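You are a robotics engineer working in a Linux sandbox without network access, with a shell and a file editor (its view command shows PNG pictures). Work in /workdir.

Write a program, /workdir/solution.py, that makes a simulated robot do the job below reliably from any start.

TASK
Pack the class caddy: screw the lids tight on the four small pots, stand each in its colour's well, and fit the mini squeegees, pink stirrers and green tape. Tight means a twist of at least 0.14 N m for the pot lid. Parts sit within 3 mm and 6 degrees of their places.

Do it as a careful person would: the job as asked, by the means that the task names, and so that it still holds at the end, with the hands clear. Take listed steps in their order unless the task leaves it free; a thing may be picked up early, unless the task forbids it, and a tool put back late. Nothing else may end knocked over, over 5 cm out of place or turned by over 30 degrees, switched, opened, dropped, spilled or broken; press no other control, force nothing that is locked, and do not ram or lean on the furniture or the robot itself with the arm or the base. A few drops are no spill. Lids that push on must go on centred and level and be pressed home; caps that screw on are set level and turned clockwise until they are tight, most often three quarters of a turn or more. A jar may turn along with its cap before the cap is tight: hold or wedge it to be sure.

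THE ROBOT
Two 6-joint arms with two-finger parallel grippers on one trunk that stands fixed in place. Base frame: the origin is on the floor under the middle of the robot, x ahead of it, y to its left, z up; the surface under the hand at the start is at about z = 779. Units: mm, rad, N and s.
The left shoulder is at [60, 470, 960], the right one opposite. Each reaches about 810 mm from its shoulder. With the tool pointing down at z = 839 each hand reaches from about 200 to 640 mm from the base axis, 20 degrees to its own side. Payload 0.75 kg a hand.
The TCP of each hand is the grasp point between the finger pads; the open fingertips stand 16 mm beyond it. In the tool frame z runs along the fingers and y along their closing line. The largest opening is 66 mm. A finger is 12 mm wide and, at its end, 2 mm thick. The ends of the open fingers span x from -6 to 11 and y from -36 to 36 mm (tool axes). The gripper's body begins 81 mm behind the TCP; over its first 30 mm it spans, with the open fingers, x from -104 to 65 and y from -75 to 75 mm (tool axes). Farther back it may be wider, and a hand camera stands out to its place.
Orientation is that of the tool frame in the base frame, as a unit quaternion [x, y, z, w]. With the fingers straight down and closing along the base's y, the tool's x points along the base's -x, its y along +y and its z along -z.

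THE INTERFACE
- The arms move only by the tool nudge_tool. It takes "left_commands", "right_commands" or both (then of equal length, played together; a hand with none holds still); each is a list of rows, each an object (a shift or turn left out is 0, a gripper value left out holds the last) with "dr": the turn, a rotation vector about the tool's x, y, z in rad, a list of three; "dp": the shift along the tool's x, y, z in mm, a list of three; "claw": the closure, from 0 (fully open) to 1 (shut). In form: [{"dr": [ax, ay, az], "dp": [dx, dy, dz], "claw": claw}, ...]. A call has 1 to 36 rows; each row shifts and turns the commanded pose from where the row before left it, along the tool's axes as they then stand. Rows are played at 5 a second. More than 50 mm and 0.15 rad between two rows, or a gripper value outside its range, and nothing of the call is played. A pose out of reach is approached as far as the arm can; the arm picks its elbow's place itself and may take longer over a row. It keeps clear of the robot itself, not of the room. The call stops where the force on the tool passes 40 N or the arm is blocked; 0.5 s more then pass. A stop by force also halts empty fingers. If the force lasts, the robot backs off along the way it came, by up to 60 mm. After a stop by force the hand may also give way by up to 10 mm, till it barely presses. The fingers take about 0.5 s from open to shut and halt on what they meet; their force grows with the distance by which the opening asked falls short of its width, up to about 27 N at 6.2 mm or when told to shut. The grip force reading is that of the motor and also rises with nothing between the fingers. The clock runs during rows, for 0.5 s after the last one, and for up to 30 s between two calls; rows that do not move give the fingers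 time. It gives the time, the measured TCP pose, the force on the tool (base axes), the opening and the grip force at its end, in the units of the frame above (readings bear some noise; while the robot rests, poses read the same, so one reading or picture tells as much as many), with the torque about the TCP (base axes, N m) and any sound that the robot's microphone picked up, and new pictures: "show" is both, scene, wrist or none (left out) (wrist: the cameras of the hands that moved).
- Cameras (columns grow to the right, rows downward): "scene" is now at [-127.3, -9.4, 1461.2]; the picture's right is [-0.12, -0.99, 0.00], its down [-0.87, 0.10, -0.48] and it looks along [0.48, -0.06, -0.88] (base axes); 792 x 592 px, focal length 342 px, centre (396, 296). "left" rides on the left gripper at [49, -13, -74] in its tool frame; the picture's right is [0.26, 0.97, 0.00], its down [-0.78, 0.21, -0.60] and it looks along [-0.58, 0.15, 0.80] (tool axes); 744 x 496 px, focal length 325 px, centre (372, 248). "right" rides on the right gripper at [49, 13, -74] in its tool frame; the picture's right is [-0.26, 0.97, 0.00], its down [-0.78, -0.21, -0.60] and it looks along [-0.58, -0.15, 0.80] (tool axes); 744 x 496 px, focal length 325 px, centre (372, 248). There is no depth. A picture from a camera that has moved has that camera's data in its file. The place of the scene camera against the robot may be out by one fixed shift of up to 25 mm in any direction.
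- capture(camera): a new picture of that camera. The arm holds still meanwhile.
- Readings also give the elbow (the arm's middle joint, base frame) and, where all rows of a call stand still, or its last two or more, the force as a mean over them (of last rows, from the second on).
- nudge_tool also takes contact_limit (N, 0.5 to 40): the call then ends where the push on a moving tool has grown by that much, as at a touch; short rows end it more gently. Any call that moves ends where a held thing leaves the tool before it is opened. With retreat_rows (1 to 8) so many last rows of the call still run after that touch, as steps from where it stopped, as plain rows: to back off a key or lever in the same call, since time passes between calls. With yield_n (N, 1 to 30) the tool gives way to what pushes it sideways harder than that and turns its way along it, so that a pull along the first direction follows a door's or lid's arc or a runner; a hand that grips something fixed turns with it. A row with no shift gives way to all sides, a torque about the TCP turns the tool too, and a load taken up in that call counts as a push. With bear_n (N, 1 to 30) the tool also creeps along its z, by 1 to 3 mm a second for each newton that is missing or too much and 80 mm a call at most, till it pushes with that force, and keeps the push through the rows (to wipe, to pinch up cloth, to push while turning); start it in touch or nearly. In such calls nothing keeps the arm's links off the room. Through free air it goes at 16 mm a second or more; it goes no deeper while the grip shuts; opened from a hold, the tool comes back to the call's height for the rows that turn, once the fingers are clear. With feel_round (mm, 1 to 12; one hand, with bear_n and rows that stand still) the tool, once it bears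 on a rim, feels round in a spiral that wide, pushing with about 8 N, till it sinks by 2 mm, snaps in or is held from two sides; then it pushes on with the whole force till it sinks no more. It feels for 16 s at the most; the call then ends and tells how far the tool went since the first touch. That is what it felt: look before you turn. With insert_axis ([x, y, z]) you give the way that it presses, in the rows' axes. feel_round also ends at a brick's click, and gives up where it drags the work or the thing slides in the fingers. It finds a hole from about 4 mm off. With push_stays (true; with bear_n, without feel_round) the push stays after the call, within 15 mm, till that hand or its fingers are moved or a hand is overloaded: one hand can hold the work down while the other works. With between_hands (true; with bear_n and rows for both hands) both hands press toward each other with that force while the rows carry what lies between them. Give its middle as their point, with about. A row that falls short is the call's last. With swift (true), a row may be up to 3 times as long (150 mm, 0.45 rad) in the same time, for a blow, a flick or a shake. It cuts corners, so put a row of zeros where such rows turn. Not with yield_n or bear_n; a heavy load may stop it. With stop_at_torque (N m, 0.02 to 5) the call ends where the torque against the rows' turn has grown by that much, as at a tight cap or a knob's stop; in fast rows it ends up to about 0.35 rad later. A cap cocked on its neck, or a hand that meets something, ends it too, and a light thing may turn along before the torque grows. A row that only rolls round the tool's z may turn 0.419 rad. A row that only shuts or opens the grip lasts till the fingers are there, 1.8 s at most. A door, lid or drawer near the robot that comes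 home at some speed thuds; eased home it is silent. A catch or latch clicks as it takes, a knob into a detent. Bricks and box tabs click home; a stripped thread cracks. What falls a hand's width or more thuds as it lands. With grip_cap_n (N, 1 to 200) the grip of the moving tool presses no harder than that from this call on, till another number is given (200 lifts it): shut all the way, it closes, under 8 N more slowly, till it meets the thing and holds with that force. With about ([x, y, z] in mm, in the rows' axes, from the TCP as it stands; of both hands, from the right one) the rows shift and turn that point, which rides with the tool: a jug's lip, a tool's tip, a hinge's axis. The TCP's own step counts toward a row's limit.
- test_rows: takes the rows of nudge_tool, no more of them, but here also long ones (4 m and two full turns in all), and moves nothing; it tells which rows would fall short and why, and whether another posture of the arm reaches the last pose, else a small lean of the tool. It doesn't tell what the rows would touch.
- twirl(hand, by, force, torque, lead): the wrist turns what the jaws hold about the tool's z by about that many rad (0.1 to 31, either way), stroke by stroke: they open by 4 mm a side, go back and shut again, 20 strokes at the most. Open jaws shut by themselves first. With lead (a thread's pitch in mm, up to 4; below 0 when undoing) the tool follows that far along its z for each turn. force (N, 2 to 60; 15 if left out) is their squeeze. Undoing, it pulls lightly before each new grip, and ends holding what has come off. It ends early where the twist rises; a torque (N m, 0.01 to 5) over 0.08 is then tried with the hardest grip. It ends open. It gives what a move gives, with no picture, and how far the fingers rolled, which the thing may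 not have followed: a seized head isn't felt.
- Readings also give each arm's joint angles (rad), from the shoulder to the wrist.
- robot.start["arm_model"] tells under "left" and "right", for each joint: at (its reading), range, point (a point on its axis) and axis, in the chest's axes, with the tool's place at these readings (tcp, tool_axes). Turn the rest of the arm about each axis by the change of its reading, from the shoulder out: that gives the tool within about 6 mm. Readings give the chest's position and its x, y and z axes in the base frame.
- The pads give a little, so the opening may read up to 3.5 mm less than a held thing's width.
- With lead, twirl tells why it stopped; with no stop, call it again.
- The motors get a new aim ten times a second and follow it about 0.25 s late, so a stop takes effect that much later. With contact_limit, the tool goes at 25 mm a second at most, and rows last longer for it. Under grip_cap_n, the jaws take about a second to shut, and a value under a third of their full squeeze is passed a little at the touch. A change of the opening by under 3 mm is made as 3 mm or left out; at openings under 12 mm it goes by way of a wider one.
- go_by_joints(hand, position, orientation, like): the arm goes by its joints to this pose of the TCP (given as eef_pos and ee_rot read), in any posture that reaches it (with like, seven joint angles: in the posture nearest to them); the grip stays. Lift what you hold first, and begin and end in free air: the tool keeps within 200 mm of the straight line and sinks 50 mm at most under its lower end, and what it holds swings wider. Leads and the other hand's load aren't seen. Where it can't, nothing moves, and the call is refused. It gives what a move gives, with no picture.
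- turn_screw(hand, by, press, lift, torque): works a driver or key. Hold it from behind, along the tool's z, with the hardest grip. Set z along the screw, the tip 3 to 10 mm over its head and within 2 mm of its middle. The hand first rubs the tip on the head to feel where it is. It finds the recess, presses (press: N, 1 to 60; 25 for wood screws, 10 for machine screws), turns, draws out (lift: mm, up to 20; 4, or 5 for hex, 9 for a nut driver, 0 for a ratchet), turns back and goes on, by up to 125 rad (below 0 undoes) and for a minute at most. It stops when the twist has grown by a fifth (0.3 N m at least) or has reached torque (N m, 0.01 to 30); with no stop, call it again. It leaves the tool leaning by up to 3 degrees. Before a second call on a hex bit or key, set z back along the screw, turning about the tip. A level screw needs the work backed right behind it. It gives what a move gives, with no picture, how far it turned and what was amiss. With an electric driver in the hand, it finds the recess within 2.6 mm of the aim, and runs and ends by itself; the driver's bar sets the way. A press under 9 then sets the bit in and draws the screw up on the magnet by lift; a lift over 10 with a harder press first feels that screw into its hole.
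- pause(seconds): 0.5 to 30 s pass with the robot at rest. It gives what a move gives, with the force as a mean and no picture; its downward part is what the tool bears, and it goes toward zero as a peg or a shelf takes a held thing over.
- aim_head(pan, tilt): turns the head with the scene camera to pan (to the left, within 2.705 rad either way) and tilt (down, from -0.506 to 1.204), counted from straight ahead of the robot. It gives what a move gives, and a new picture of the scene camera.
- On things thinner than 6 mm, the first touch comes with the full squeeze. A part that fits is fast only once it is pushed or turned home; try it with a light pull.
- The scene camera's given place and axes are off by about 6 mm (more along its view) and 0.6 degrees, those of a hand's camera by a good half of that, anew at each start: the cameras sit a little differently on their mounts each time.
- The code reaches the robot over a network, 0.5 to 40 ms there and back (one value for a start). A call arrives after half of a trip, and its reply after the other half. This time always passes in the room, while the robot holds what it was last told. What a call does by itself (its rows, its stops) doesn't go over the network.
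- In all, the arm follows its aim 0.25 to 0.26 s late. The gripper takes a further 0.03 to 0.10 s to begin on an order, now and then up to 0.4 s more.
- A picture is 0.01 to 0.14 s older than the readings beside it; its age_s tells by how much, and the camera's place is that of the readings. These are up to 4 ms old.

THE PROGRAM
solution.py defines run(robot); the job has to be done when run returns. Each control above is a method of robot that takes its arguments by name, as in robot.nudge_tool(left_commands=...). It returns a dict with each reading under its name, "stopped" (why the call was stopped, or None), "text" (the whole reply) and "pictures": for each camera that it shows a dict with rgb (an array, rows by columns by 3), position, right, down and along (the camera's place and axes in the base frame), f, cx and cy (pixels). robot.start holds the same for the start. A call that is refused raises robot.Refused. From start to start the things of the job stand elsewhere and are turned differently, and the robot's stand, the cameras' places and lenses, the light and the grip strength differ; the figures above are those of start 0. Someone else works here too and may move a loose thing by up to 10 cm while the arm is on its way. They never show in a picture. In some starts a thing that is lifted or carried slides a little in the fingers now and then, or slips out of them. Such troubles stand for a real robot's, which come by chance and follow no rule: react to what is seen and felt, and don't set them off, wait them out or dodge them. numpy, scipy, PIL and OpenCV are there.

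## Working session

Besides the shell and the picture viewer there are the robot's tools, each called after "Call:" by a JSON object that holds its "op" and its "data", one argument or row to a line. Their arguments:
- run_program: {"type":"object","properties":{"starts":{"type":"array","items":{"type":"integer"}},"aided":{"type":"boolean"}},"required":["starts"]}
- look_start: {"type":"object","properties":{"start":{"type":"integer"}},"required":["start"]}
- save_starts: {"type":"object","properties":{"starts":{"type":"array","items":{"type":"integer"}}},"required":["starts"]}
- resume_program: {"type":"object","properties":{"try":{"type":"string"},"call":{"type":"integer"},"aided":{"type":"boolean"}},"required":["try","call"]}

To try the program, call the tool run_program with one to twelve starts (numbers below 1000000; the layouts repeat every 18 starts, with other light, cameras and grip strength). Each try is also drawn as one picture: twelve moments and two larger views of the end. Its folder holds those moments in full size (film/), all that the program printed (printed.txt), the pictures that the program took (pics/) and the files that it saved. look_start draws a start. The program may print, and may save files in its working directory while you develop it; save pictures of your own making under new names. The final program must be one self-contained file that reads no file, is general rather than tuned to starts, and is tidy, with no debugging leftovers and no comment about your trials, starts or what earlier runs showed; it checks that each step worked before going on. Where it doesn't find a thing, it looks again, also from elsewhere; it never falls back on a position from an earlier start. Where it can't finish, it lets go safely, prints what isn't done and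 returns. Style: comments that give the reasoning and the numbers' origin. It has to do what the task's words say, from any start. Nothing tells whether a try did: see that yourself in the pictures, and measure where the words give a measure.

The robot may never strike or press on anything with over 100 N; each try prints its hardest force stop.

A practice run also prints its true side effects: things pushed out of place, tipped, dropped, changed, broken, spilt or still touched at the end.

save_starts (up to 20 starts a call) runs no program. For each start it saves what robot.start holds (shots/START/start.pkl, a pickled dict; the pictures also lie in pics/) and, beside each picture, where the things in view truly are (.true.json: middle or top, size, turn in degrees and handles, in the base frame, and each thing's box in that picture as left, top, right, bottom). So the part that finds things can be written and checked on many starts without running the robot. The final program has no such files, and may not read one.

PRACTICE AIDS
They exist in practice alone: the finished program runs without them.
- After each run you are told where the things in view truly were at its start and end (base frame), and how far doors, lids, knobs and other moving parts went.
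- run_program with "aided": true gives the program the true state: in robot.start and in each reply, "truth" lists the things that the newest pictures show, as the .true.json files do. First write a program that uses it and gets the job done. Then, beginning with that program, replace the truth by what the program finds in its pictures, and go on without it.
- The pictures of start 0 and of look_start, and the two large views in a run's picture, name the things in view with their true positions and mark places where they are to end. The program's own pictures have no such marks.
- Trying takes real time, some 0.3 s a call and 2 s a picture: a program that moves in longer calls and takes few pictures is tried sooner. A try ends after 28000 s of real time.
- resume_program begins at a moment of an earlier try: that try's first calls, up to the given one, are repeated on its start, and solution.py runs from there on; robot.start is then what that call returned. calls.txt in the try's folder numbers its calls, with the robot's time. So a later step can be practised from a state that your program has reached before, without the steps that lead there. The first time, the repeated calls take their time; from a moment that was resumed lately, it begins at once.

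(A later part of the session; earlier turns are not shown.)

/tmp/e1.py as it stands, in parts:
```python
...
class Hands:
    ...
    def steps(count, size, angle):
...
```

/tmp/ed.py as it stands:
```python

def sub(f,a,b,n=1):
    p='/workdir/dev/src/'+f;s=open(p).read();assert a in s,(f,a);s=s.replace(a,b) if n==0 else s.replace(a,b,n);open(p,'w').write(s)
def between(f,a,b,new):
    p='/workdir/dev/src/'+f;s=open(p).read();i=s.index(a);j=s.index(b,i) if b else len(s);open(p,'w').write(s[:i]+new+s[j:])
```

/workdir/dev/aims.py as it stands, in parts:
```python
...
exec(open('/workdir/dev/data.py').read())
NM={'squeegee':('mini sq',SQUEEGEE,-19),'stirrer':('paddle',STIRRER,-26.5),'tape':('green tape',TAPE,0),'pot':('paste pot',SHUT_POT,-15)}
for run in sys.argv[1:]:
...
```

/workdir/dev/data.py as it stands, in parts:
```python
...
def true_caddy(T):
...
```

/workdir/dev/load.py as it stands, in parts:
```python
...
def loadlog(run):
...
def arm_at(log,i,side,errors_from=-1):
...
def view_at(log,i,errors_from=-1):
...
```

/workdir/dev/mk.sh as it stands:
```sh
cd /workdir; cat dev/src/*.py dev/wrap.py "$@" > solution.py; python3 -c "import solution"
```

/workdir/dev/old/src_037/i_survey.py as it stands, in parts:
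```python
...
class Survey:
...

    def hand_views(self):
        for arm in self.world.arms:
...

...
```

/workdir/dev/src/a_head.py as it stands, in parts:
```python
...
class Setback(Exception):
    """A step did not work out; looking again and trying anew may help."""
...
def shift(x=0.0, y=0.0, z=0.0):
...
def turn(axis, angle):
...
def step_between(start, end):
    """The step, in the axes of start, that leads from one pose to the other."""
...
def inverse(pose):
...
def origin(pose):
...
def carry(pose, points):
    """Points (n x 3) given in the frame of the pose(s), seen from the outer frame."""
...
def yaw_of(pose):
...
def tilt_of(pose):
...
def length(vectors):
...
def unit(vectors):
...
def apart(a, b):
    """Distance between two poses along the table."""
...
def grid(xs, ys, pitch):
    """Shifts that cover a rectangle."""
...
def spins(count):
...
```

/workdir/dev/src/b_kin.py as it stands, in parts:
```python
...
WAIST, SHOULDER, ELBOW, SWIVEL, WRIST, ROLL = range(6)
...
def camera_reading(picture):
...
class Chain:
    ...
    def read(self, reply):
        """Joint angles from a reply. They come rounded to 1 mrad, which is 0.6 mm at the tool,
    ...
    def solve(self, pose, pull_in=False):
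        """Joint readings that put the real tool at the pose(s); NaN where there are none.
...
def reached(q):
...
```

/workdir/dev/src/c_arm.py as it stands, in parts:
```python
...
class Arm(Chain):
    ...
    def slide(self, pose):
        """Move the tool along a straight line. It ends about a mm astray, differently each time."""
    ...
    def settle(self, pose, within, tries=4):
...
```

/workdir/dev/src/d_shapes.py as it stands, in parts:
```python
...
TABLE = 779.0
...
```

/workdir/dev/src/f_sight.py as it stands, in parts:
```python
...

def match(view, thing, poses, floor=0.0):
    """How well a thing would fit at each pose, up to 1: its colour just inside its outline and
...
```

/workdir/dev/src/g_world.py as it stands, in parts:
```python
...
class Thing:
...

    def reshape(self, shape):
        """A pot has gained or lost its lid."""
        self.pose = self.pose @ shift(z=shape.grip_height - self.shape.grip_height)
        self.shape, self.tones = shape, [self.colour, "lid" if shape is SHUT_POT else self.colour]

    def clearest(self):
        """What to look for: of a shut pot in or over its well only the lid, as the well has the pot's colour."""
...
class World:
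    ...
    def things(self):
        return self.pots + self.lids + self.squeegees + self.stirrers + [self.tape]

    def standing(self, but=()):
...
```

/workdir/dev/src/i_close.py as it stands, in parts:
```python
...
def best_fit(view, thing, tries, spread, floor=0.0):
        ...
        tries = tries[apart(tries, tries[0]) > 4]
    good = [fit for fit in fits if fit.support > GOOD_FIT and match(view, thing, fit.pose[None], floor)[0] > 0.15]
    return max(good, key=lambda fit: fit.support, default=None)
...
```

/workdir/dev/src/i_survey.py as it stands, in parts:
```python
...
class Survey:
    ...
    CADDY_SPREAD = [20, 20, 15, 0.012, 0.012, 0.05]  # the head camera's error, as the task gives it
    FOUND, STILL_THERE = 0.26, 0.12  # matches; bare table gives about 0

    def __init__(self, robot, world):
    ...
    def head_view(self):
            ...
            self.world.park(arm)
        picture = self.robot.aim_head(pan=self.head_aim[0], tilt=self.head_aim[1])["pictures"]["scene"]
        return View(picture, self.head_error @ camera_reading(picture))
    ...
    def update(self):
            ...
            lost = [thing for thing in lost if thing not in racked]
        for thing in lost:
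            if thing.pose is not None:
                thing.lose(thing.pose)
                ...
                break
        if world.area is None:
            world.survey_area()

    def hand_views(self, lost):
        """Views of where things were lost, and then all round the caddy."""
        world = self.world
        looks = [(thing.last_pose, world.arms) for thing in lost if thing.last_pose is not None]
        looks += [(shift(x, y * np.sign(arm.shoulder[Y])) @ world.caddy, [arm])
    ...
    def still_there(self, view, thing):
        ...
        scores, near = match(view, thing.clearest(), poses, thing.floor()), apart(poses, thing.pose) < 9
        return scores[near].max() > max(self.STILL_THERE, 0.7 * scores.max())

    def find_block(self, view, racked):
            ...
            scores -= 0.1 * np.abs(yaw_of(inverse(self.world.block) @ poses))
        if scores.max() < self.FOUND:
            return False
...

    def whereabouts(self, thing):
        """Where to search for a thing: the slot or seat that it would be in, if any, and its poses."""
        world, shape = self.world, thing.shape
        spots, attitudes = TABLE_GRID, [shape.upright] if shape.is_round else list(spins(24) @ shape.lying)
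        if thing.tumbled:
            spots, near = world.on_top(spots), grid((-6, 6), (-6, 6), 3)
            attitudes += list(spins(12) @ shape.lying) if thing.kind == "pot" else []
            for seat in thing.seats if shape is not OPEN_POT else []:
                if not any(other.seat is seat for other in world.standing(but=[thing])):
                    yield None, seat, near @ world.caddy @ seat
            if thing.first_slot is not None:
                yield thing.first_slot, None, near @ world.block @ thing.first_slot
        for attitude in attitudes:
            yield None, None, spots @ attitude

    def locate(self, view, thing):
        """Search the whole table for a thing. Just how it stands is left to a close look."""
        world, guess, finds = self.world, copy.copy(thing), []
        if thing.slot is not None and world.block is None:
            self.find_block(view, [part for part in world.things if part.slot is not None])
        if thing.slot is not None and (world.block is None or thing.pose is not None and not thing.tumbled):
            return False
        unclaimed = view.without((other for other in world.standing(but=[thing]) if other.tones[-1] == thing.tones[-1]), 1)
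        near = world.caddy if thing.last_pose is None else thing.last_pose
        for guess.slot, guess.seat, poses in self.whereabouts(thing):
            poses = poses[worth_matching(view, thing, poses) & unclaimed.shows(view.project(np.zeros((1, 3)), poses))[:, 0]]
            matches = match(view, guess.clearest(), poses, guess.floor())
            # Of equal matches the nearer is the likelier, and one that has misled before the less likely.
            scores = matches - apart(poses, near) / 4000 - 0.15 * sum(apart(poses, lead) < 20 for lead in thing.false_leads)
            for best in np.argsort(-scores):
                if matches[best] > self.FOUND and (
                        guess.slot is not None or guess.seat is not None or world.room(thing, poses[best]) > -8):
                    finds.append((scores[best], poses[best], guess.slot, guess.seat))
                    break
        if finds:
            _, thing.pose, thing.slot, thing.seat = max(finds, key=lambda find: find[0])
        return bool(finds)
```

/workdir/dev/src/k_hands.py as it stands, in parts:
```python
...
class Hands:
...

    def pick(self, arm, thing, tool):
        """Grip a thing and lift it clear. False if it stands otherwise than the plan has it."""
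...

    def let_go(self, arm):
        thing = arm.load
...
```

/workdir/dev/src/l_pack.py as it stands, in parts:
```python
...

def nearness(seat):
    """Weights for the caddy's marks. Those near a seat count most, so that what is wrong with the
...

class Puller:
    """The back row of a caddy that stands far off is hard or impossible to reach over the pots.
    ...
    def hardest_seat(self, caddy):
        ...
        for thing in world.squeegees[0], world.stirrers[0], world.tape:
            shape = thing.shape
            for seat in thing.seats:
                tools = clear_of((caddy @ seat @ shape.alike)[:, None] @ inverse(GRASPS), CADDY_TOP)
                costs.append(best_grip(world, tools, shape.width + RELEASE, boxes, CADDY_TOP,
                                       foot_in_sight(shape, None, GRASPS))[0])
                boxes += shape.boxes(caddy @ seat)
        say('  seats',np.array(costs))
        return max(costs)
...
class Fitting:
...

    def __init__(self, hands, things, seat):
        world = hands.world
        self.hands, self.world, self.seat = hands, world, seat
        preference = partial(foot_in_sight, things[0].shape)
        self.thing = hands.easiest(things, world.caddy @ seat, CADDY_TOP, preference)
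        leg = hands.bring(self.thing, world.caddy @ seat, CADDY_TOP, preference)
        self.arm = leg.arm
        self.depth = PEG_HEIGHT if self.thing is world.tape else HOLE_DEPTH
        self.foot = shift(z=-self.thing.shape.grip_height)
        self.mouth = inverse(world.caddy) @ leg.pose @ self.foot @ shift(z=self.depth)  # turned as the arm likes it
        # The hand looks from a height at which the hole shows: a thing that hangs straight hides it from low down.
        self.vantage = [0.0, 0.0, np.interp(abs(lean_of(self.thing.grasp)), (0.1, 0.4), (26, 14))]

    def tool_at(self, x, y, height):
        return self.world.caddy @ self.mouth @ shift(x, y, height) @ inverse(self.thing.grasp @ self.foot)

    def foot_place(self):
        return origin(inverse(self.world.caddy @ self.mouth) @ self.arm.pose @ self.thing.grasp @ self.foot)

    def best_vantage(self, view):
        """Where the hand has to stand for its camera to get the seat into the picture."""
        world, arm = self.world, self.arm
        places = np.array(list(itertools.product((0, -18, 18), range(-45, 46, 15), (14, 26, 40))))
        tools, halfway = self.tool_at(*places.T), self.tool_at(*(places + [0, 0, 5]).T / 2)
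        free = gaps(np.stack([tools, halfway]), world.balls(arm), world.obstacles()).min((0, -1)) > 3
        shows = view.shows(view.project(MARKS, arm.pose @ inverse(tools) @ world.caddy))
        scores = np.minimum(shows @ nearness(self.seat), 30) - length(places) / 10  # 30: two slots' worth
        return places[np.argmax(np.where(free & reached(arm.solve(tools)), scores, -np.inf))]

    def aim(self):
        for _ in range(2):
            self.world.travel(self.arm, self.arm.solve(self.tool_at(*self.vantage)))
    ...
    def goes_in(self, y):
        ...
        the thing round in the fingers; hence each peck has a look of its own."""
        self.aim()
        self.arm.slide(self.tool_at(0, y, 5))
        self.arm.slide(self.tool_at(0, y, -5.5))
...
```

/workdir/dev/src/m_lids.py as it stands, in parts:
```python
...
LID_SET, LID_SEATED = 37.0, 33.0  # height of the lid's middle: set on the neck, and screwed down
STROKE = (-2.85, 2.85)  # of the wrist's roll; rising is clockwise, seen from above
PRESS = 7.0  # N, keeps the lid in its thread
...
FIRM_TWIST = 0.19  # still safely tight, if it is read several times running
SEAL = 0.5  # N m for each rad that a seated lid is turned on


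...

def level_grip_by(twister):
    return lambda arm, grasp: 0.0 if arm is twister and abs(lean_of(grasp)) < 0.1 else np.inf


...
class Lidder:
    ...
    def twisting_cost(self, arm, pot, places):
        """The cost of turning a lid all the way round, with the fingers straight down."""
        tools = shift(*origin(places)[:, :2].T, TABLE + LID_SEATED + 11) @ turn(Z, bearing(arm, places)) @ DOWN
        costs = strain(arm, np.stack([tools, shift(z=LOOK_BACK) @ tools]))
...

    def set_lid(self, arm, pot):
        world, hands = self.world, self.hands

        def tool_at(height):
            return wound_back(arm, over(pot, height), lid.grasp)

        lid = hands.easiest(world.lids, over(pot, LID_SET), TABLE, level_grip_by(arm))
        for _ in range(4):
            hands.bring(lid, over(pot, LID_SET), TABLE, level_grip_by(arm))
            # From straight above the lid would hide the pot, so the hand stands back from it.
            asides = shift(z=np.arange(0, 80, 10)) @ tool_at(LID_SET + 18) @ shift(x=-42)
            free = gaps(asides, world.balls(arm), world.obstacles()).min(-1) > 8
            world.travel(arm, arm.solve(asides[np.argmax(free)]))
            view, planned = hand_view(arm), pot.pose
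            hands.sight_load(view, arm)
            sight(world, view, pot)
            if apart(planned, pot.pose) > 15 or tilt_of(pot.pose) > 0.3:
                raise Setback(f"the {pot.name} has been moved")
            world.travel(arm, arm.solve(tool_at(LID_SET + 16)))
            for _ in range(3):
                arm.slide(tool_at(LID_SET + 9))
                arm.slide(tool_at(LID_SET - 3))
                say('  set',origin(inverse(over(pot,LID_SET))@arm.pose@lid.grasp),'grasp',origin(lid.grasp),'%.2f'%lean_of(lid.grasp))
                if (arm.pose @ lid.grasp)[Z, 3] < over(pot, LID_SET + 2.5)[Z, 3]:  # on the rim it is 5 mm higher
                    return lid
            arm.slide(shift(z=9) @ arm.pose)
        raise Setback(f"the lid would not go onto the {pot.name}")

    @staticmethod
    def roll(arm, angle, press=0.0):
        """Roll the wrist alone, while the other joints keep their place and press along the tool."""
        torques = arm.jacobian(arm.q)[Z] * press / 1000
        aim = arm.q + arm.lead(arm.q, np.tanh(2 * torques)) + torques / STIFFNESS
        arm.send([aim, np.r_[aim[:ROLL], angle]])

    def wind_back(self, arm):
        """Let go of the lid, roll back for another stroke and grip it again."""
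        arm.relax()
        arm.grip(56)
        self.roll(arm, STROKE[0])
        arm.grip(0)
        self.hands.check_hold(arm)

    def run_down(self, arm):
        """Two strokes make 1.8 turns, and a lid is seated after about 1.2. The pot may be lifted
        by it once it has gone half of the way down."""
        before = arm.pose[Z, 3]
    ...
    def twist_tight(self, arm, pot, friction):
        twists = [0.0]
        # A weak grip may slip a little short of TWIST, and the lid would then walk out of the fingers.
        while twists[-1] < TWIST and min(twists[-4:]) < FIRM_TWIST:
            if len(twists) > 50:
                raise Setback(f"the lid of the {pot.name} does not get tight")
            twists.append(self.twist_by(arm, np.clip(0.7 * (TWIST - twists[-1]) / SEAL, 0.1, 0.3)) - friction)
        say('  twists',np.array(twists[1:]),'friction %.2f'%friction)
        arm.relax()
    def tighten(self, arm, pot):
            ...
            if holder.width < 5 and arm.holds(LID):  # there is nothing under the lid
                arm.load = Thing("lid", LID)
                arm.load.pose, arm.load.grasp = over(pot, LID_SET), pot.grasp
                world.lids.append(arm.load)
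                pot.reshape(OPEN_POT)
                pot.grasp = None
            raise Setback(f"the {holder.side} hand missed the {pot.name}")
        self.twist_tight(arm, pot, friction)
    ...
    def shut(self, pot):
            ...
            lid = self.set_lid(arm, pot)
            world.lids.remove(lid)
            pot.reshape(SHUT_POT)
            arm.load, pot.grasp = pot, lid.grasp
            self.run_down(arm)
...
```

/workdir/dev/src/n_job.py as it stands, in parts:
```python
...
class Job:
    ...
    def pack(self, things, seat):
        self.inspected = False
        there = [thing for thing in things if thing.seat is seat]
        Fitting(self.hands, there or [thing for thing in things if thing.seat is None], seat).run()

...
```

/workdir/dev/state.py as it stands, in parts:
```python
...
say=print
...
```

```bash
cd /workdir; cat > /tmp/e2.py <<'EOF'
exec(open('/tmp/ed.py').read())
between('k_hands.py','    def pick(self, arm, thing, tool):','    def let_go','''    def seize(self, arm, thing, tool):
        """Grip a thing. False if it stands otherwise than the plan has it."""
        world, planned = self.world, thing.pose
        world.park(world.other(arm))
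        arm.grip(opening_for(thing))
        world.travel(arm, arm.solve(tool @ shift(z=-LOOK_BACK)))
        view = hand_view(arm)
        if thing.seat is not None:
            sight_caddy(view, world, thing.seat)
        sight(world, view, thing)
        change = step_between(planned, thing.pose)
        if length(change[:3]) > 8 or length(change[3:]) > 0.15:
            return False
        tool = thing.pose @ inverse(planned) @ tool
        tool = clear_of(tool, max(TABLE, thing.shape.foot(thing.pose)) - 0.01)
        if np.ptp(carry(thing.pose, thing.shape.points)[:, Z]) < 5:  # so flat that the tips must touch down
            tool = shift(z=-TIP_GAP - 1) @ tool
        if not reached(arm.solve(comings_and_goings(tool))).all():
            return False
        arm.slide(tool @ shift(z=-18))
        arm.settle(tool, 1.5)
        if step_between(arm.pose, tool)[Z] > 3.5:
            raise Setback(f"the fingers met something on their way to the {thing.name}")
        arm.grip(thing.shape.width - 5 if thing is world.tape else 0)  # the tape's card core may give
        if not arm.holds(thing.shape):
            raise Setback(f"the {arm.side} hand missed the {thing.name}")
        grasp = inverse(arm.pose) @ thing.pose  # which the pads have then squared up
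        thing.grasp = shift(grasp[X, 3], 0, grasp[Z, 3]) @ turn(Y, lean_of(grasp)) @ UPRIGHT
        arm.load, thing.slot, thing.seat = thing, None, None
        thing.false_leads, thing.tumbled = [], False
        return True

    def pick(self, arm, thing, tool):
        if self.seize(arm, thing, tool):
            arm.slide(shift(z=LIFT if self.world.in_holder(thing, thing.pose) else 15) @ arm.pose)
            self.check_hold(arm)

''')
# sight_caddy belongs with the close looks
s=open('/workdir/dev/src/l_pack.py').read()
i,j=s.index('def nearness(seat):'),s.index('class Puller:')
blk=s[i:j].rstrip()+'\n'
open('/workdir/dev/src/l_pack.py','w').write(s[:i]+'''def grip_in_caddy(world, shape, pose, boxes):
    tools = clear_of((pose @ shape.alike)[:, None] @ inverse(GRASPS), CADDY_TOP)
    return best_grip(world, tools, shape.width + RELEASE, boxes, CADDY_TOP, foot_in_sight(shape, None, GRASPS))


'''+s[j:])
open('/workdir/dev/src/i_close.py','a').write('\n\n'+blk)
between('l_pack.py','            shape = thing.shape\n            for seat in thing.seats:',"        say('  seats'",'''            for seat in thing.seats:
                costs.append(grip_in_caddy(world, thing.shape, caddy @ seat, boxes)[0])
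                boxes += thing.shape.boxes(caddy @ seat)
''')
between('l_pack.py','    def __init__(self, hands, things, seat):','    def tool_at','''    def __init__(self, hands, things, seat):
        self.hands, self.world, self.seat = hands, hands.world, seat
        self.thing = next((thing for thing in things if thing.seat is seat), None)
        self.inside = self.thing is not None
        pose = self.take_in_place() if self.inside else self.fetch([thing for thing in things if thing.seat is None])
        self.depth = PEG_HEIGHT if self.thing is self.world.tape else HOLE_DEPTH
        self.foot = shift(z=-self.thing.shape.grip_height)
        self.mouth = inverse(self.world.caddy) @ pose @ self.foot @ shift(z=self.depth)
        # The hand looks from a height at which the hole shows: a thing that hangs straight hides it from low down.
        self.vantage = [0.0, 0.0, np.interp(abs(lean_of(self.thing.grasp)), (0.1, 0.4), (26, 14))]

    def fetch(self, things):
        """Take hold of one of these. Gives its pose in the seat, turned as the arm likes it."""
        goal = self.world.caddy @ self.seat, CADDY_TOP, partial(foot_in_sight, things[0].shape)
        self.thing = self.hands.easiest(things, *goal)
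        leg = self.hands.bring(self.thing, *goal)
        self.arm = leg.arm
        return leg.pose

    def take_in_place(self):
        """What is in its seat but askew is set right there. Pulled out, it could jam and lift the caddy."""
        world, thing = self.world, self.thing
        self.hands.hold_nothing_but(None)
        for _ in range(3):
            _, self.arm, tool = grip_in_caddy(world, thing.shape, thing.pose, world.obstacles(but=[thing]))
            if self.hands.seize(self.arm, thing, tool):
                poses = world.caddy @ self.seat @ thing.shape.alike
                return poses[np.argmin(np.abs(yaw_of(inverse(poses) @ self.arm.pose @ thing.grasp)))]
        raise Setback(f"no grip gets at the {thing.name}")

''')
sub('l_pack.py','''        self.aim()
        self.arm.slide(self.tool_at(0, y, 5))''','''        if self.inside:  # it only has to come off the bottom, so that its foot can get to the middle
            self.inside = False
            self.arm.slide(self.tool_at(0, y, 4 - self.depth))
            self.t+=['inside',self.foot_place()]
            return True
        self.aim()
        self.arm.slide(self.tool_at(0, y, 5))''')
sub('n_job.py','''        there = [thing for thing in things if thing.seat is seat]
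        Fitting(self.hands, there or [thing for thing in things if thing.seat is None], seat).run()''','''        Fitting(self.hands, things, seat).run()''')

sub('m_lids.py','''    return lambda arm, grasp: 0.0 if arm is twister and abs(lean_of(grasp)) < 0.1 else np.inf
''','''    return lambda arm, grasp: 0.0 if arm is twister and is_level(grasp) else np.inf
''')
sub('m_lids.py','def level_grip_by','''def is_level(grasp):
    return abs(lean_of(grasp)) < 0.1


def level_grip_by''')
between('m_lids.py','    def set_lid(self, arm, pot):','    @staticmethod\n    def roll','''    def set_lid(self, arm, pot):
        """A lid that comes down within about 1.5 mm of the middle takes hold on the neck. Farther
        off it sits cocked and 2 to 5 mm higher, and gets another peck."""
        world, hands = self.world, self.hands

        def tool_at(height):
            # A hand that bears down skids outward, so it is aimed 1 mm toward its shoulder.
            inward = shift(*unit(arm.shoulder[:2] - origin(pot.pose)[:2]))
            return inward @ wound_back(arm, over(pot, height), lid.grasp)

        def hanging(tools):
            return tools @ lid.grasp @ shift(z=pot.shape.grip_height - LID_SET)

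        lid, pecked = hands.easiest(world.lids, over(pot, LID_SET), TABLE, level_grip_by(arm)), False
        for _ in range(12):
            if not pecked:
                hands.bring(lid, over(pot, LID_SET), TABLE, level_grip_by(arm))
            # From straight above the lid would hide the pot, so the hand stands back from it.
            aboves = shift(z=np.arange(0, 80, 10)) @ tool_at(LID_SET + 18)
            asides = aboves @ shift(x=-42)
            free = np.minimum(gaps(asides, world.balls(arm), world.obstacles()).min(-1), world.room(pot, hanging(asides)))
            above, aside = aboves[np.argmax(free > 8)], asides[np.argmax(free > 8)]
            if pecked:
                arm.slide(above)
                arm.slide(aside)
            else:
                world.travel(arm, arm.solve(aside))
            view, planned = hand_view(arm), pot.pose
            hands.sight_load(view, arm)
            # The height is known to 2 mm at best. The proof that the lid has taken is that the pot comes along.
            guesses = np.concatenate([[hanging(arm.pose)], grid((-8, 8), (-8, 8), 2) @ planned])
            if pecked: say('  hangs?',match(view, pot, guesses)[0].round(2),match(view, pot, guesses)[1:].max().round(2))
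            if pecked and np.argmax(match(view, pot, guesses)) == 0:
                arm.slide(above)
                arm.slide(tool_at(LID_SET - 1))
                return lid
            sight(world, view, pot)
            if apart(planned, pot.pose) > 15 or tilt_of(pot.pose) > 0.3:
                raise Setback(f"the {pot.name} has been moved")
            pecked = is_level(lid.grasp)
            if pecked:
                world.travel(arm, arm.solve(tool_at(LID_SET + 16)))
                arm.slide(tool_at(LID_SET + 9))
                arm.slide(tool_at(LID_SET - 3))
                say('  set',origin(inverse(over(pot,LID_SET))@arm.pose@lid.grasp),'grasp',origin(lid.grasp),'%.2f'%lean_of(lid.grasp))
                if (arm.pose @ lid.grasp)[Z, 3] < over(pot, LID_SET + 2.5)[Z, 3]:
                    return lid
        raise Setback(f"the lid would not go onto the {pot.name}")

''')
sub('m_lids.py','''        self.roll(arm, STROKE[0])
        arm.grip(0)
''','''        self.roll(arm, STROKE[0])
        slack = arm.load.grasp[Z, 3] - LID_GRIP
        if slack > 3:  # it has slid toward the fingertips
            arm.slide(arm.pose @ shift(z=slack))
            arm.load.grasp = shift(z=-slack) @ arm.load.grasp
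        arm.grip(0)
''')
sub('m_lids.py','STROKE = ','LID_GRIP = 11.0  # from the TCP to the middle of a lid, when the fingertips just stay off the pot\nSTROKE = ')
sub('m_lids.py','TABLE + LID_SEATED + 11)','TABLE + LID_SEATED + LID_GRIP)')
EOF
python3 /tmp/e2.py; sh dev/mk.sh; cat > /tmp/t9.py <<'EOF'
exec(open('/workdir/dev/state.py').read())
for run,idx in [('038_start10',(144,158)),('038_start7',(239,253)),('038_start13',(155,169)),('034_start19',(148,162)),('034_start24',(77,))]:
    L=loadlog(run)
    for i in idx:
        w=world_at(L,i);a,v=view_at(L,i);a=[x for x in w.arms if x.side==a.side][0];lid=a.load
        pot=min([p for p in w.pots if p.pose is not None],key=lambda p:apart(p.pose,a.pose@shift(x=42)))
        Hands(w).sight_load(v,a)
        g=np.concatenate([[a.pose@lid.grasp@shift(z=17-LID_SET)],grid((-8,8),(-8,8),2)@pot.pose]);m=match(v,pot,g)
        print(run,i,pot.name,m[0].round(2),m[1:].max().round(2))
EOF
python3 /tmp/t9.py
```

```text
038_start10 144 yellow pot 0.13 0.51
038_start10 158 yellow pot 0.33 0.19
038_start7 239 white pot 0.08 0.46
038_start7 253 white pot 0.34 0.17
038_start13 155 yellow pot 0.1 0.56
038_start13 169 yellow pot 0.36 0.12
034_start19 148 yellow pot 0.19 0.52
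034_start19 162 yellow pot 0.2 0.5
034_start24 77 red pot 0.05 0.5
```

```bash
cd /workdir; cat > /tmp/t10.py <<'EOF'
exec(open('/workdir/dev/state.py').read())
R={True:[],False:[]}
for run in sorted(glob.glob('/workdir/runs/038_*')+glob.glob('/workdir/runs/034_*')):
    L=loadlog(run);n=0
    for i,r in enumerate(L):
        if r['name']=='aim_head' and 'update' in r['stack'] and n<8:
            n+=1;p=pic(r,'scene');v=View(p,camera_reading(p));T=r['truth'];c=true_caddy(T)
            f=fit_caddy(v,find_caddy(v) if n==1 else fp,[20,20,15,.012,.012,.05],spans=(3,2,2,2))
            if n==1: fp=f.pose;err=c@inverse(f.pose)
            v=View(p,err@camera_reading(p))
            for t in T:
                if 'paste pot' in t['name'] and abs(t['centre'][2]-797)<1.5:
                    shut=any('pot lid' in u['name'] and length(np.subtract(u['centre'][:2],t['centre'][:2]))<4 for u in T)
                    s=[]
                    for sh in OPEN_POT,SHUT_POT:
                        x=Thing('pot',OPEN_POT,t['name'].split()[0]);x.pose=shift(*t['centre'][:2],796);x.reshape(sh)
                        s.append(match(v,x,grid((-12,12),(-12,12),4)@x.pose).max())
                    R[shut].append((t['name'].split()[0],*s))
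for k in R:
    for c in COLOURS:
        a=np.array([x[1:] for x in R[k] if x[0]==c])
        if len(a): print('shut' if k else 'open',c,len(a),'as open',np.percentile(a[:,0],[0,50,100]),'as shut',np.percentile(a[:,1],[0,50,100]),'diff',np.percentile(a[:,1]-a[:,0],[0,50,100]))
EOF
python3 /tmp/t10.py
```

```text
shut red 57 as open [0.05 0.14 0.17] as shut [0.4  0.56 0.63] diff [0.3  0.42 0.46]
shut yellow 35 as open [0.07 0.11 0.24] as shut [0.36 0.51 0.71] diff [0.28 0.37 0.53]
shut white 28 as open [0.11 0.14 0.18] as shut [0.49 0.58 0.63] diff [0.37 0.44 0.49]
shut blue 16 as open [0.13 0.18 0.24] as shut [0.42 0.57 0.73] diff [0.29 0.39 0.49]
open red 24 as open [0.41 0.5  0.65] as shut [0.24 0.32 0.37] diff [-0.3  -0.19 -0.09]
open yellow 43 as open [0.52 0.67 0.73] as shut [0.23 0.34 0.43] diff [-0.35 -0.28 -0.21]
open white 67 as open [0.36 0.6  0.68] as shut [0.21 0.3  0.4 ] diff [-0.32 -0.28 -0.07]
open blue 79 as open [0.5  0.65 0.72] as shut [0.29 0.39 0.42] diff [-0.33 -0.29 -0.12]
```

```bash
cd /workdir; cat > /tmp/e3.py <<'EOF'
exec(open('/tmp/ed.py').read())
sub('m_lids.py','''            guesses = np.concatenate([[hanging(arm.pose)], grid((-8, 8), (-8, 8), 2) @ planned])
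            if pecked: say('  hangs?',match(view, pot, guesses)[0].round(2),match(view, pot, guesses)[1:].max().round(2))
            if pecked and np.argmax(match(view, pot, guesses)) == 0:
''','''            hangs, *stands = match(view, pot, np.concatenate([[hanging(arm.pose)], grid((-8, 8), (-8, 8), 2) @ planned]))
            if pecked: say('  hangs?',hangs.round(2),max(stands).round(2))
            if pecked and hangs > max(FOUND, *stands):
''')
sub('m_lids.py','''                if (arm.pose @ lid.grasp)[Z, 3] < over(pot, LID_SET + 2.5)[Z, 3]:
''','''                if -1 < (arm.pose @ lid.grasp - over(pot, LID_SET))[Z, 3] < 2.5:
''')
sub('i_survey.py','    FOUND, STILL_THERE = 0.26, 0.12  # matches; bare table gives about 0\n','')
sub('i_survey.py','self.FOUND','FOUND',0)
sub('i_survey.py','self.STILL_THERE','TRACE',0)
sub('f_sight.py','def match(view','FOUND, TRACE = 0.26, 0.12  # matches: a thing in plain sight gives about 0.5, bare table about 0\n\n\ndef match(view')
sub('i_close.py','floor)[0] > 0.15]','floor)[0] > TRACE]')

between('g_world.py','    def reshape(self, shape):','    def clearest','''    def reshape(self, shape):
        if shape is not self.shape:  # a pot gains or loses its lid
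            self.pose = None if self.pose is None else self.pose @ shift(z=shape.grip_height - self.shape.grip_height)
            self.shape, self.tones = shape, [self.colour, "lid" if shape is SHUT_POT else self.colour]

''')
sub('g_world.py','''        return self.pots + self.lids + self.squeegees + self.stirrers + [self.tape]
''','''        return itertools.chain(self.pots, self.lids, self.squeegees, self.stirrers, [self.tape])

    def put_lid_on(self, pot, lid):
        self.lids.remove(lid)
        pot.reshape(SHUT_POT)

    def take_lid_off(self, pot):
        lid = Thing("lid", LID)
        self.lids.append(lid)
        pot.reshape(OPEN_POT)
        return lid
''')
sub('m_lids.py','''                arm.load = Thing("lid", LID)
                arm.load.pose, arm.load.grasp = over(pot, LID_SET), pot.grasp
                world.lids.append(arm.load)
                pot.reshape(OPEN_POT)
                pot.grasp = None
''','''                arm.load = world.take_lid_off(pot)
                arm.load.pose, arm.load.grasp = over(pot, LID_SET), pot.grasp
                pot.lose(pot.pose)
''')
sub('m_lids.py','''            world.lids.remove(lid)
            pot.reshape(SHUT_POT)
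''','''            world.put_lid_on(pot, lid)
''')
between('i_survey.py','        for thing in lost:\n            if thing.pose is not None:','        if world.area is None','''        if any(lid in lost for lid in world.lids):  # it may be on one of these
            lost += [pot for pot in loose if pot.shape is OPEN_POT]
        for thing in lost:
            if thing.pose is not None:
                thing.lose(thing.pose)
        for view in itertools.chain([view], self.hand_views()):
            for thing in world.things:
                if thing.pose is None and self.locate(view, thing) and (thing.tumbled or thing.false_leads):
                    self.confirm(thing)
            if all(thing.pose is not None for thing in world.things):
                break
''')
sub('i_survey.py','def hand_views(self, lost):','def hand_views(self):')
sub('i_survey.py','for thing in lost if thing.last_pose is not None]','for thing in world.things if thing.pose is None and thing.last_pose is not None]')
between('i_survey.py','    def whereabouts(self, thing):',None,'''    def whereabouts(self, thing):
        """Where and how a thing may be: pairs of the thing in such a state, and its poses in that."""
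        world, near = self.world, grid((-6, 6), (-6, 6), 3)

        def state(shape=thing.shape, slot=None, seat=None):
            guess = copy.copy(thing)
            guess.reshape(shape)
            guess.slot, guess.seat = slot, seat
            return guess

        shape = thing.shape
        spots, attitudes = TABLE_GRID, [shape.upright] if shape.is_round else list(spins(24) @ shape.lying)
        if thing.tumbled:
            spots = world.on_top(spots)
            attitudes += list(spins(12) @ shape.lying) if thing.kind == "pot" else []
            for seat in thing.seats if shape is not OPEN_POT else []:
                if not any(other.seat is seat for other in world.standing(but=[thing])):
                    yield state(seat=seat), near @ world.caddy @ seat
            if thing.first_slot is not None:
                yield state(slot=thing.first_slot), near @ world.block @ thing.first_slot
        for attitude in attitudes:
            yield state(), spots @ attitude
        # A lid that slips may land on a pot, and one that has not taken hold may come off.
        if shape is OPEN_POT and world.lost_lids():
            yield state(SHUT_POT), spots @ SHUT_POT.upright
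        if shape is SHUT_POT and not thing.tight:
            yield state(OPEN_POT), spots @ OPEN_POT.upright

    def locate(self, view, thing):
        """Search the whole table for a thing. Just how it stands is left to a close look."""
        world, finds = self.world, []
        if thing.slot is not None and world.block is None:
            return self.find_block(view, [part for part in world.things if part.slot is not None])
        unclaimed = view.without((other for other in world.standing(but=[thing]) if other.tones[-1] == thing.tones[-1]), 1)
        near = world.caddy if thing.last_pose is None else thing.last_pose
        for guess, poses in self.whereabouts(thing):
            poses = poses[worth_matching(view, guess, poses) & unclaimed.shows(view.project(np.zeros((1, 3)), poses))[:, 0]]
            matches = match(view, guess.clearest(), poses, guess.floor()) - 0.1 * (guess.shape is not thing.shape)
            # Of equal matches the nearer is the likelier, and one that has misled before the less likely.
            scores = matches - apart(poses, near) / 4000 - 0.15 * sum(apart(poses, lead) < 20 for lead in thing.false_leads)
            in_holder = guess.slot is not None or guess.seat is not None
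            for best in np.argsort(-scores):
                if matches[best] > FOUND and (in_holder or world.room(thing, poses[best]) > -8):
                    finds.append((scores[best], guess, poses[best]))
                    break
        if not finds:
            return False
        _, guess, pose = max(finds, key=lambda find: find[0])
        if thing.shape is OPEN_POT and guess.shape is SHUT_POT:
            world.put_lid_on(thing, world.lost_lids()[0])
        elif guess.shape is not thing.shape:
            world.take_lid_off(thing).tumbled = True
        thing.pose, thing.slot, thing.seat = pose, guess.slot, guess.seat
        return True
''')
sub('g_world.py','    def put_lid_on(','''    def lost_lids(self):
        return [lid for lid in self.lids if lid.pose is None and lid.last_pose is not None]

    def put_lid_on(''')
EOF
python3 /tmp/e3.py; sh dev/mk.sh; sed -n 36,75p dev/src/i_survey.py; grep -n "tight\|def shut" dev/src/m_lids.py
```

```text
        fit = fit_caddy(self.head_view(), fit.pose, self.CADDY_SPREAD, spans=(3, 2, 2, 2))
        if fit.support < 0.6:
            raise Setback("the caddy was moved during the calibration")
        self.head_error = self.world.caddy @ inverse(fit.pose)

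    def update(self):
        """Look over the table with the head. What it misses, the hands look for from above."""
        world, view = self.world, self.head_view()
        self.check_caddy(view)
        for thing in world.things:
            if thing.slot is not None and thing.pose is None and world.block is not None:
                thing.pose = world.block @ thing.slot
        loose = [thing for thing in world.things if thing.seat is None and thing.grasp is None]
        lost = [thing for thing in loose if not self.still_there(view, thing)]
        racked = [thing for thing in loose if thing.slot is not None]
        if racked and all(thing in lost for thing in racked) and self.find_block(view, racked):
            lost = [thing for thing in lost if thing not in racked]
        if any(lid in lost for lid in world.lids):  # it may be on one of these
            lost += [pot for pot in loose if pot.shape is OPEN_POT]
        for thing in lost:
            if thing.pose is not None:
                thing.lose(thing.pose)
        for view in itertools.chain([view], self.hand_views()):
            for thing in world.things:
                if thing.pose is None and self.locate(view, thing) and (thing.tumbled or thing.false_leads):
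                    self.confirm(thing)
            if all(thing.pose is not None for thing in world.things):
                break
        if world.area is None:
            world.survey_area()

    def hand_views(self):
        """Views of where things were lost, and then all round the caddy."""
        world = self.world
        looks = [(thing.last_pose, world.arms) for thing in world.things if thing.pose is None and thing.last_pose is not None]
        looks += [(shift(x, y * np.sign(arm.shoulder[Y])) @ world.caddy, [arm])
                  for arm in world.arms for x, y in ((-130, 40), (-110, 230), (70, 210))]
        for place, arms in looks:
            with suppress(Setback):
                yield world.look_down_on(origin(flat(place, TABLE)), arms, (260, 340))
12:FIRM_TWIST = 0.19  # still safely tight, if it is read several times running
42:    the lid is tight, so it is then lifted by the lid and the other hand holds it for the rest."""
184:    def twist_tight(self, arm, pot, friction):
189:                raise Setback(f"the lid of the {pot.name} does not get tight")
194:    def tighten(self, arm, pot):
214:        self.twist_tight(arm, pot, friction)
215:        pot.tight = True
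220:    def shut(self, pot):
232:        self.tighten(arm, pot)
```

```bash
cd /workdir; for r in 033* 034* 038*; do :; done; for d in runs/033* runs/034* runs/037* runs/038*; do echo $d $(grep -h twists $d/notes.txt | sed 's/.*twists//; s/friction/f/' | tr '\n' ' ' | cut -c1-200); done; cat > /tmp/t11.py <<'EOF'
exec(open('/workdir/dev/state.py').read())
L=loadlog(sys.argv[1])
for i in range(int(sys.argv[2]),int(sys.argv[3])+1):
    r=L[i]
    if 'left_force' not in r: continue
    s=sys.argv[4];a=arm_at(L,i,s);p=origin(a.pose)
    near=lambda n:min([t for t in r['truth'] if n in t['name']],key=lambda t:length(np.array(t['centre'])-p))
    lid,pot=near('pot lid'),near('paste');g=[t[4] for t in r['world']['things'] if t[4] is not None]
    print(i,r['stack'][-6:-2],'roll %.2f aim %.2f'%(a.q[ROLL],L[i+1]['arms'][s]['aim_q'][ROLL] if 0 else r['arms'][s]['aim_q'][ROLL]),'T %.2f'%-np.dot(r[s+'_ft_torque'],a.pose[:3,2]),'w',r[s+'_width'],'lid',lid['yaw'],lid['centre'][2],'pot',pot['yaw'],pot['centre'][2],'rel',(lid['yaw']-pot['yaw'])%360,'gz',g and g[0][2,3].round(1),'true %.1f'%(p[2]-lid['centre'][2]))
EOF
python3 /tmp/t11.py 038_start7 81 109 left | cut -c1-200
```

```text
runs/033_start18
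runs/033_start19
runs/033_start22
runs/033_start23
runs/034_start18 [0.93] f 0.04 [0.67] f -0.02 [1.01] f 0.05 [0.71] f 0.03
runs/034_start19 [0.39] f -0.01 [0.29] f 0.02 [0.45] f 0.01 [0.5] f 0.02
runs/034_start24 [0.3] f 0.05 [0.3] f 0.03 [0.73] f 0.02 [0.58] f 0.04
runs/034_start27 [0.51] f 0.03 [0.35] f 0.04 [0.61] f 0.04 [0.27 0.27 0.54] f 0.01
runs/034_start3
runs/034_start8 [0.76] f 0.01 [0.76] f 0.04 [0.27 0.29] f 0.01
runs/037_start20 [0.26 0.35] f 0.02 [0.56] f 0.03 [0.27 0.29] f 0.02
runs/037_start22 [0.27 0.27 0.36] f 0.06
runs/037_start3 [0.72] f 0.04
runs/037_start8 [0.25 0.31] f 0.03
runs/038_start10 [0.29] f 0.02 [0.66] f 0.00 [0.27 0.31] f 0.03
runs/038_start11 [0.43] f 0.04 [0.21 0.25 0.24 0.41] f 0.05 [0.3] f 0.01 [0.7] f 0.04
runs/038_start12 [0.51] f 0.03 [0.33] f 0.01 [0.7] f 0.05 [0.26 0.28 0.57] f 0.03
runs/038_start13 [0.36] f 0.02 [0.93] f 0.02 [0.44] f 0.02
runs/038_start14 [0.28] f 0.03 [0.28] f 0.03 [0.68] f 0.01 [0.29] f -0.01
runs/038_start7 [0.71] f 0.01 [0.64] f 0.02 [0.26 0.29] f 0.04
81 ['shut', 'set_lid', 'slide', 'follow'] roll -2.85 aim -2.85 T 0.05 w 44.6 lid -122.0 824.0 pot -73.0 797.0 rel 311.0 gz 11.6 true 12.8
82 ['shut', 'set_lid', 'slide', 'follow'] roll -2.85 aim -2.85 T 0.01 w 44.6 lid -122.0 816.0 pot -73.0 797.0 rel 311.0 gz 11.6 true 12.3
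83 ['attempt', 'shut', 'run_down', 'roll'] roll 2.84 aim 2.85 T 0.07 w 44.6 lid -88.0 813.0 pot -78.0 797.0 rel 350.0 gz 11.6 true 12.8
84 ['shut', 'run_down', 'wind_back', 'relax'] roll 2.85 aim 2.84 T -0.00 w 44.6 lid -88.0 813.0 pot -78.0 797.0 rel 350.0 gz 11.6 true 12.7
85 ['attempt', 'shut', 'run_down', 'wind_back'] roll 2.85 aim 2.84 T 0.04 w 55.6 lid -88.0 813.0 pot -78.0 797.0 rel 350.0 gz 11.6 true 12.7
86 ['shut', 'run_down', 'wind_back', 'roll'] roll -2.84 aim -2.85 T -0.01 w 55.6 lid -88.0 813.0 pot -78.0 797.0 rel 350.0 gz 11.6 true 12.8
87 ['attempt', 'shut', 'run_down', 'wind_back'] roll -2.85 aim -2.85 T -0.05 w 44.3 lid -88.0 813.0 pot -78.0 797.0 rel 350.0 gz 11.6 true 13.0
88 ['attempt', 'shut', 'run_down', 'roll'] roll 2.84 aim 2.85 T 0.15 w 44.3 lid -52.0 812.0 pot 77.0 797.0 rel 231.0 gz 11.6 true 10.2
89 ['shut', 'run_down', 'wind_back', 'relax'] roll 2.84 aim 2.84 T 0.04 w 44.3 lid -52.0 812.0 pot 77.0 797.0 rel 231.0 gz 11.6 true 10.3
90 ['attempt', 'shut', 'run_down', 'wind_back'] roll 2.84 aim 2.84 T 0.05 w 56.2 lid -52.0 812.0 pot 77.0 797.0 rel 231.0 gz 11.6 true 10.2
91 ['shut', 'run_down', 'wind_back', 'roll'] roll -2.85 aim -2.85 T -0.03 w 56.2 lid -52.0 812.0 pot 77.0 797.0 rel 231.0 gz 11.6 true 10.5
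92 ['attempt', 'shut', 'run_down', 'wind_back'] roll -2.85 aim -2.85 T 0.03 w 44.6 lid -52.0 812.0 pot 77.0 797.0 rel 231.0 gz 11.6 true 10.6
93 ['shut', 'tighten', 'slide', 'follow'] roll -2.85 aim -2.85 T -0.01 w 44.6 lid -52.0 828.0 pot 77.0 813.0 rel 231.0 gz 11.6 true 10.4
94 ['shut', 'tighten', 'travel', 'follow'] roll -2.85 aim -2.85 T 0.03 w 44.6 lid -62.0 923.0 pot 67.0 908.0 rel 231.0 gz 11.6 true 9.9
96 ['shut', 'tighten', 'slide', 'follow'] roll -2.85 aim -2.85 T -0.02 w 44.6 lid -62.0 921.0 pot 67.0 906.0 rel 231.0 gz 9.4 true 9.9
97 ['shut', 'tighten', 'twist_by', 'roll'] roll -2.75 aim -2.75 T -0.02 w 44.6 lid -67.0 921.0 pot 62.0 906.0 rel 231.0 gz 9.4 true 9.9
98 ['shut', 'tighten', 'twist_by', 'roll'] roll -2.65 aim -2.65 T 0.00 w 44.6 lid -73.0 921.0 pot 56.0 906.0 rel 231.0 gz 9.4 true 10.0
99 ['shut', 'tighten', 'twist_by', 'roll'] roll -2.55 aim -2.55 T 0.05 w 44.6 lid -79.0 921.0 pot 51.0 906.0 rel 230.0 gz 9.4 true 9.8
100 ['work', 'attempt', 'shut', 'tighten'] roll -2.55 aim -2.55 T -0.01 w 44.6 lid -79.0 921.0 pot 51.0 906.0 rel 230.0 gz 9.4 true 9.8
101 ['shut', 'tighten', 'travel', 'follow'] roll -2.55 aim -2.55 T -0.01 w 44.6 lid -79.0 921.0 pot 51.0 906.0 rel 230.0 gz 9.4 true 10.0
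102 ['shut', 'tighten', 'slide', 'follow'] roll -2.55 aim -2.55 T 0.03 w 44.6 lid -79.0 921.0 pot 51.0 906.0 rel 230.0 gz 9.4 true 10.0
103 ['tighten', 'settle', 'slide', 'follow'] roll -2.55 aim -2.55 T 0.01 w 44.6 lid -79.0 921.0 pot 51.0 906.0 rel 230.0 gz 9.4 true 9.9
104 ['tighten', 'settle', 'slide', 'follow'] roll -2.55 aim -2.55 T -0.01 w 44.6 lid -79.0 921.0 pot 51.0 906.0 rel 230.0 gz 9.4 true 9.9
105 ['work', 'attempt', 'shut', 'tighten'] roll -2.55 aim -2.55 T 0.04 w 44.6 lid -79.0 921.0 pot 51.0 906.0 rel 230.0 gz 9.4 true 9.8
106 ['tighten', 'twist_tight', 'twist_by', 'roll'] roll -2.33 aim -2.25 T 0.69 w 44.6 lid -91.0 921.0 pot 48.0 906.0 rel 221.0 gz 9.4 true 9.9
107 ['shut', 'tighten', 'twist_tight', 'relax'] roll -2.33 aim -2.33 T 0.02 w 44.6 lid -91.0 921.0 pot 48.0 906.0 rel 221.0 gz 9.4 true 9.7
108 ['work', 'attempt', 'shut', 'tighten'] roll -2.33 aim -2.33 T 0.03 w 44.6 lid -91.0 921.0 pot 48.0 906.0 rel 221.0 gz 9.4 true 9.6
109 ['shut', 'tighten', 'slide', 'follow'] roll -2.33 aim -2.33 T 0.01 w 44.6 lid -91.0 921.0 pot 48.0 906.0 rel 221.0 gz 9.4 true 9.5
```

```bash
cd /workdir; cat > /tmp/e4.py <<'EOF'
exec(open('/tmp/ed.py').read())
sub('m_lids.py','SEAL = 0.5  # N m for each rad that a seated lid is turned on\n','')
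sub('m_lids.py','''        slack = arm.load.grasp[Z, 3] - LID_GRIP
        if slack > 3:  # it has slid toward the fingertips
            arm.slide(arm.pose @ shift(z=slack))
''','''        if slack := slack_of(arm.load.grasp):
            arm.slide(arm.pose @ shift(z=slack))
''')
sub('m_lids.py','def level_grip_by','''def slack_of(grasp):
    """How much deeper a lid should be gripped, if that matters. Held by its top edge it slips,
    and fingers that reach past it would twist the pot too."""
    slack = grasp[Z, 3] - LID_GRIP
    return slack if abs(slack) > 3 else 0.0


def level_grip_by''')
sub('m_lids.py','''        twists = [0.0]
''','''        if slack_of(pot.grasp):
            self.wind_back(arm)
        twists = [0.1]  # about what the table has held against
''')
sub('m_lids.py','len(twists) > 50','len(twists) > 80')
sub('m_lids.py','''            twists.append(self.twist_by(arm, np.clip(0.7 * (TWIST - twists[-1]) / SEAL, 0.1, 0.3)) - friction)
''','''            # At the thread's end the twist rises by 3 N m for each rad, so only a loose lid gets long steps.
            twists.append(self.twist_by(arm, 0.3 if twists[-1] < 0.07 else 0.12) - friction)
''')
EOF
python3 /tmp/e4.py; sh dev/mk.sh
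```

```text
(no output)
```

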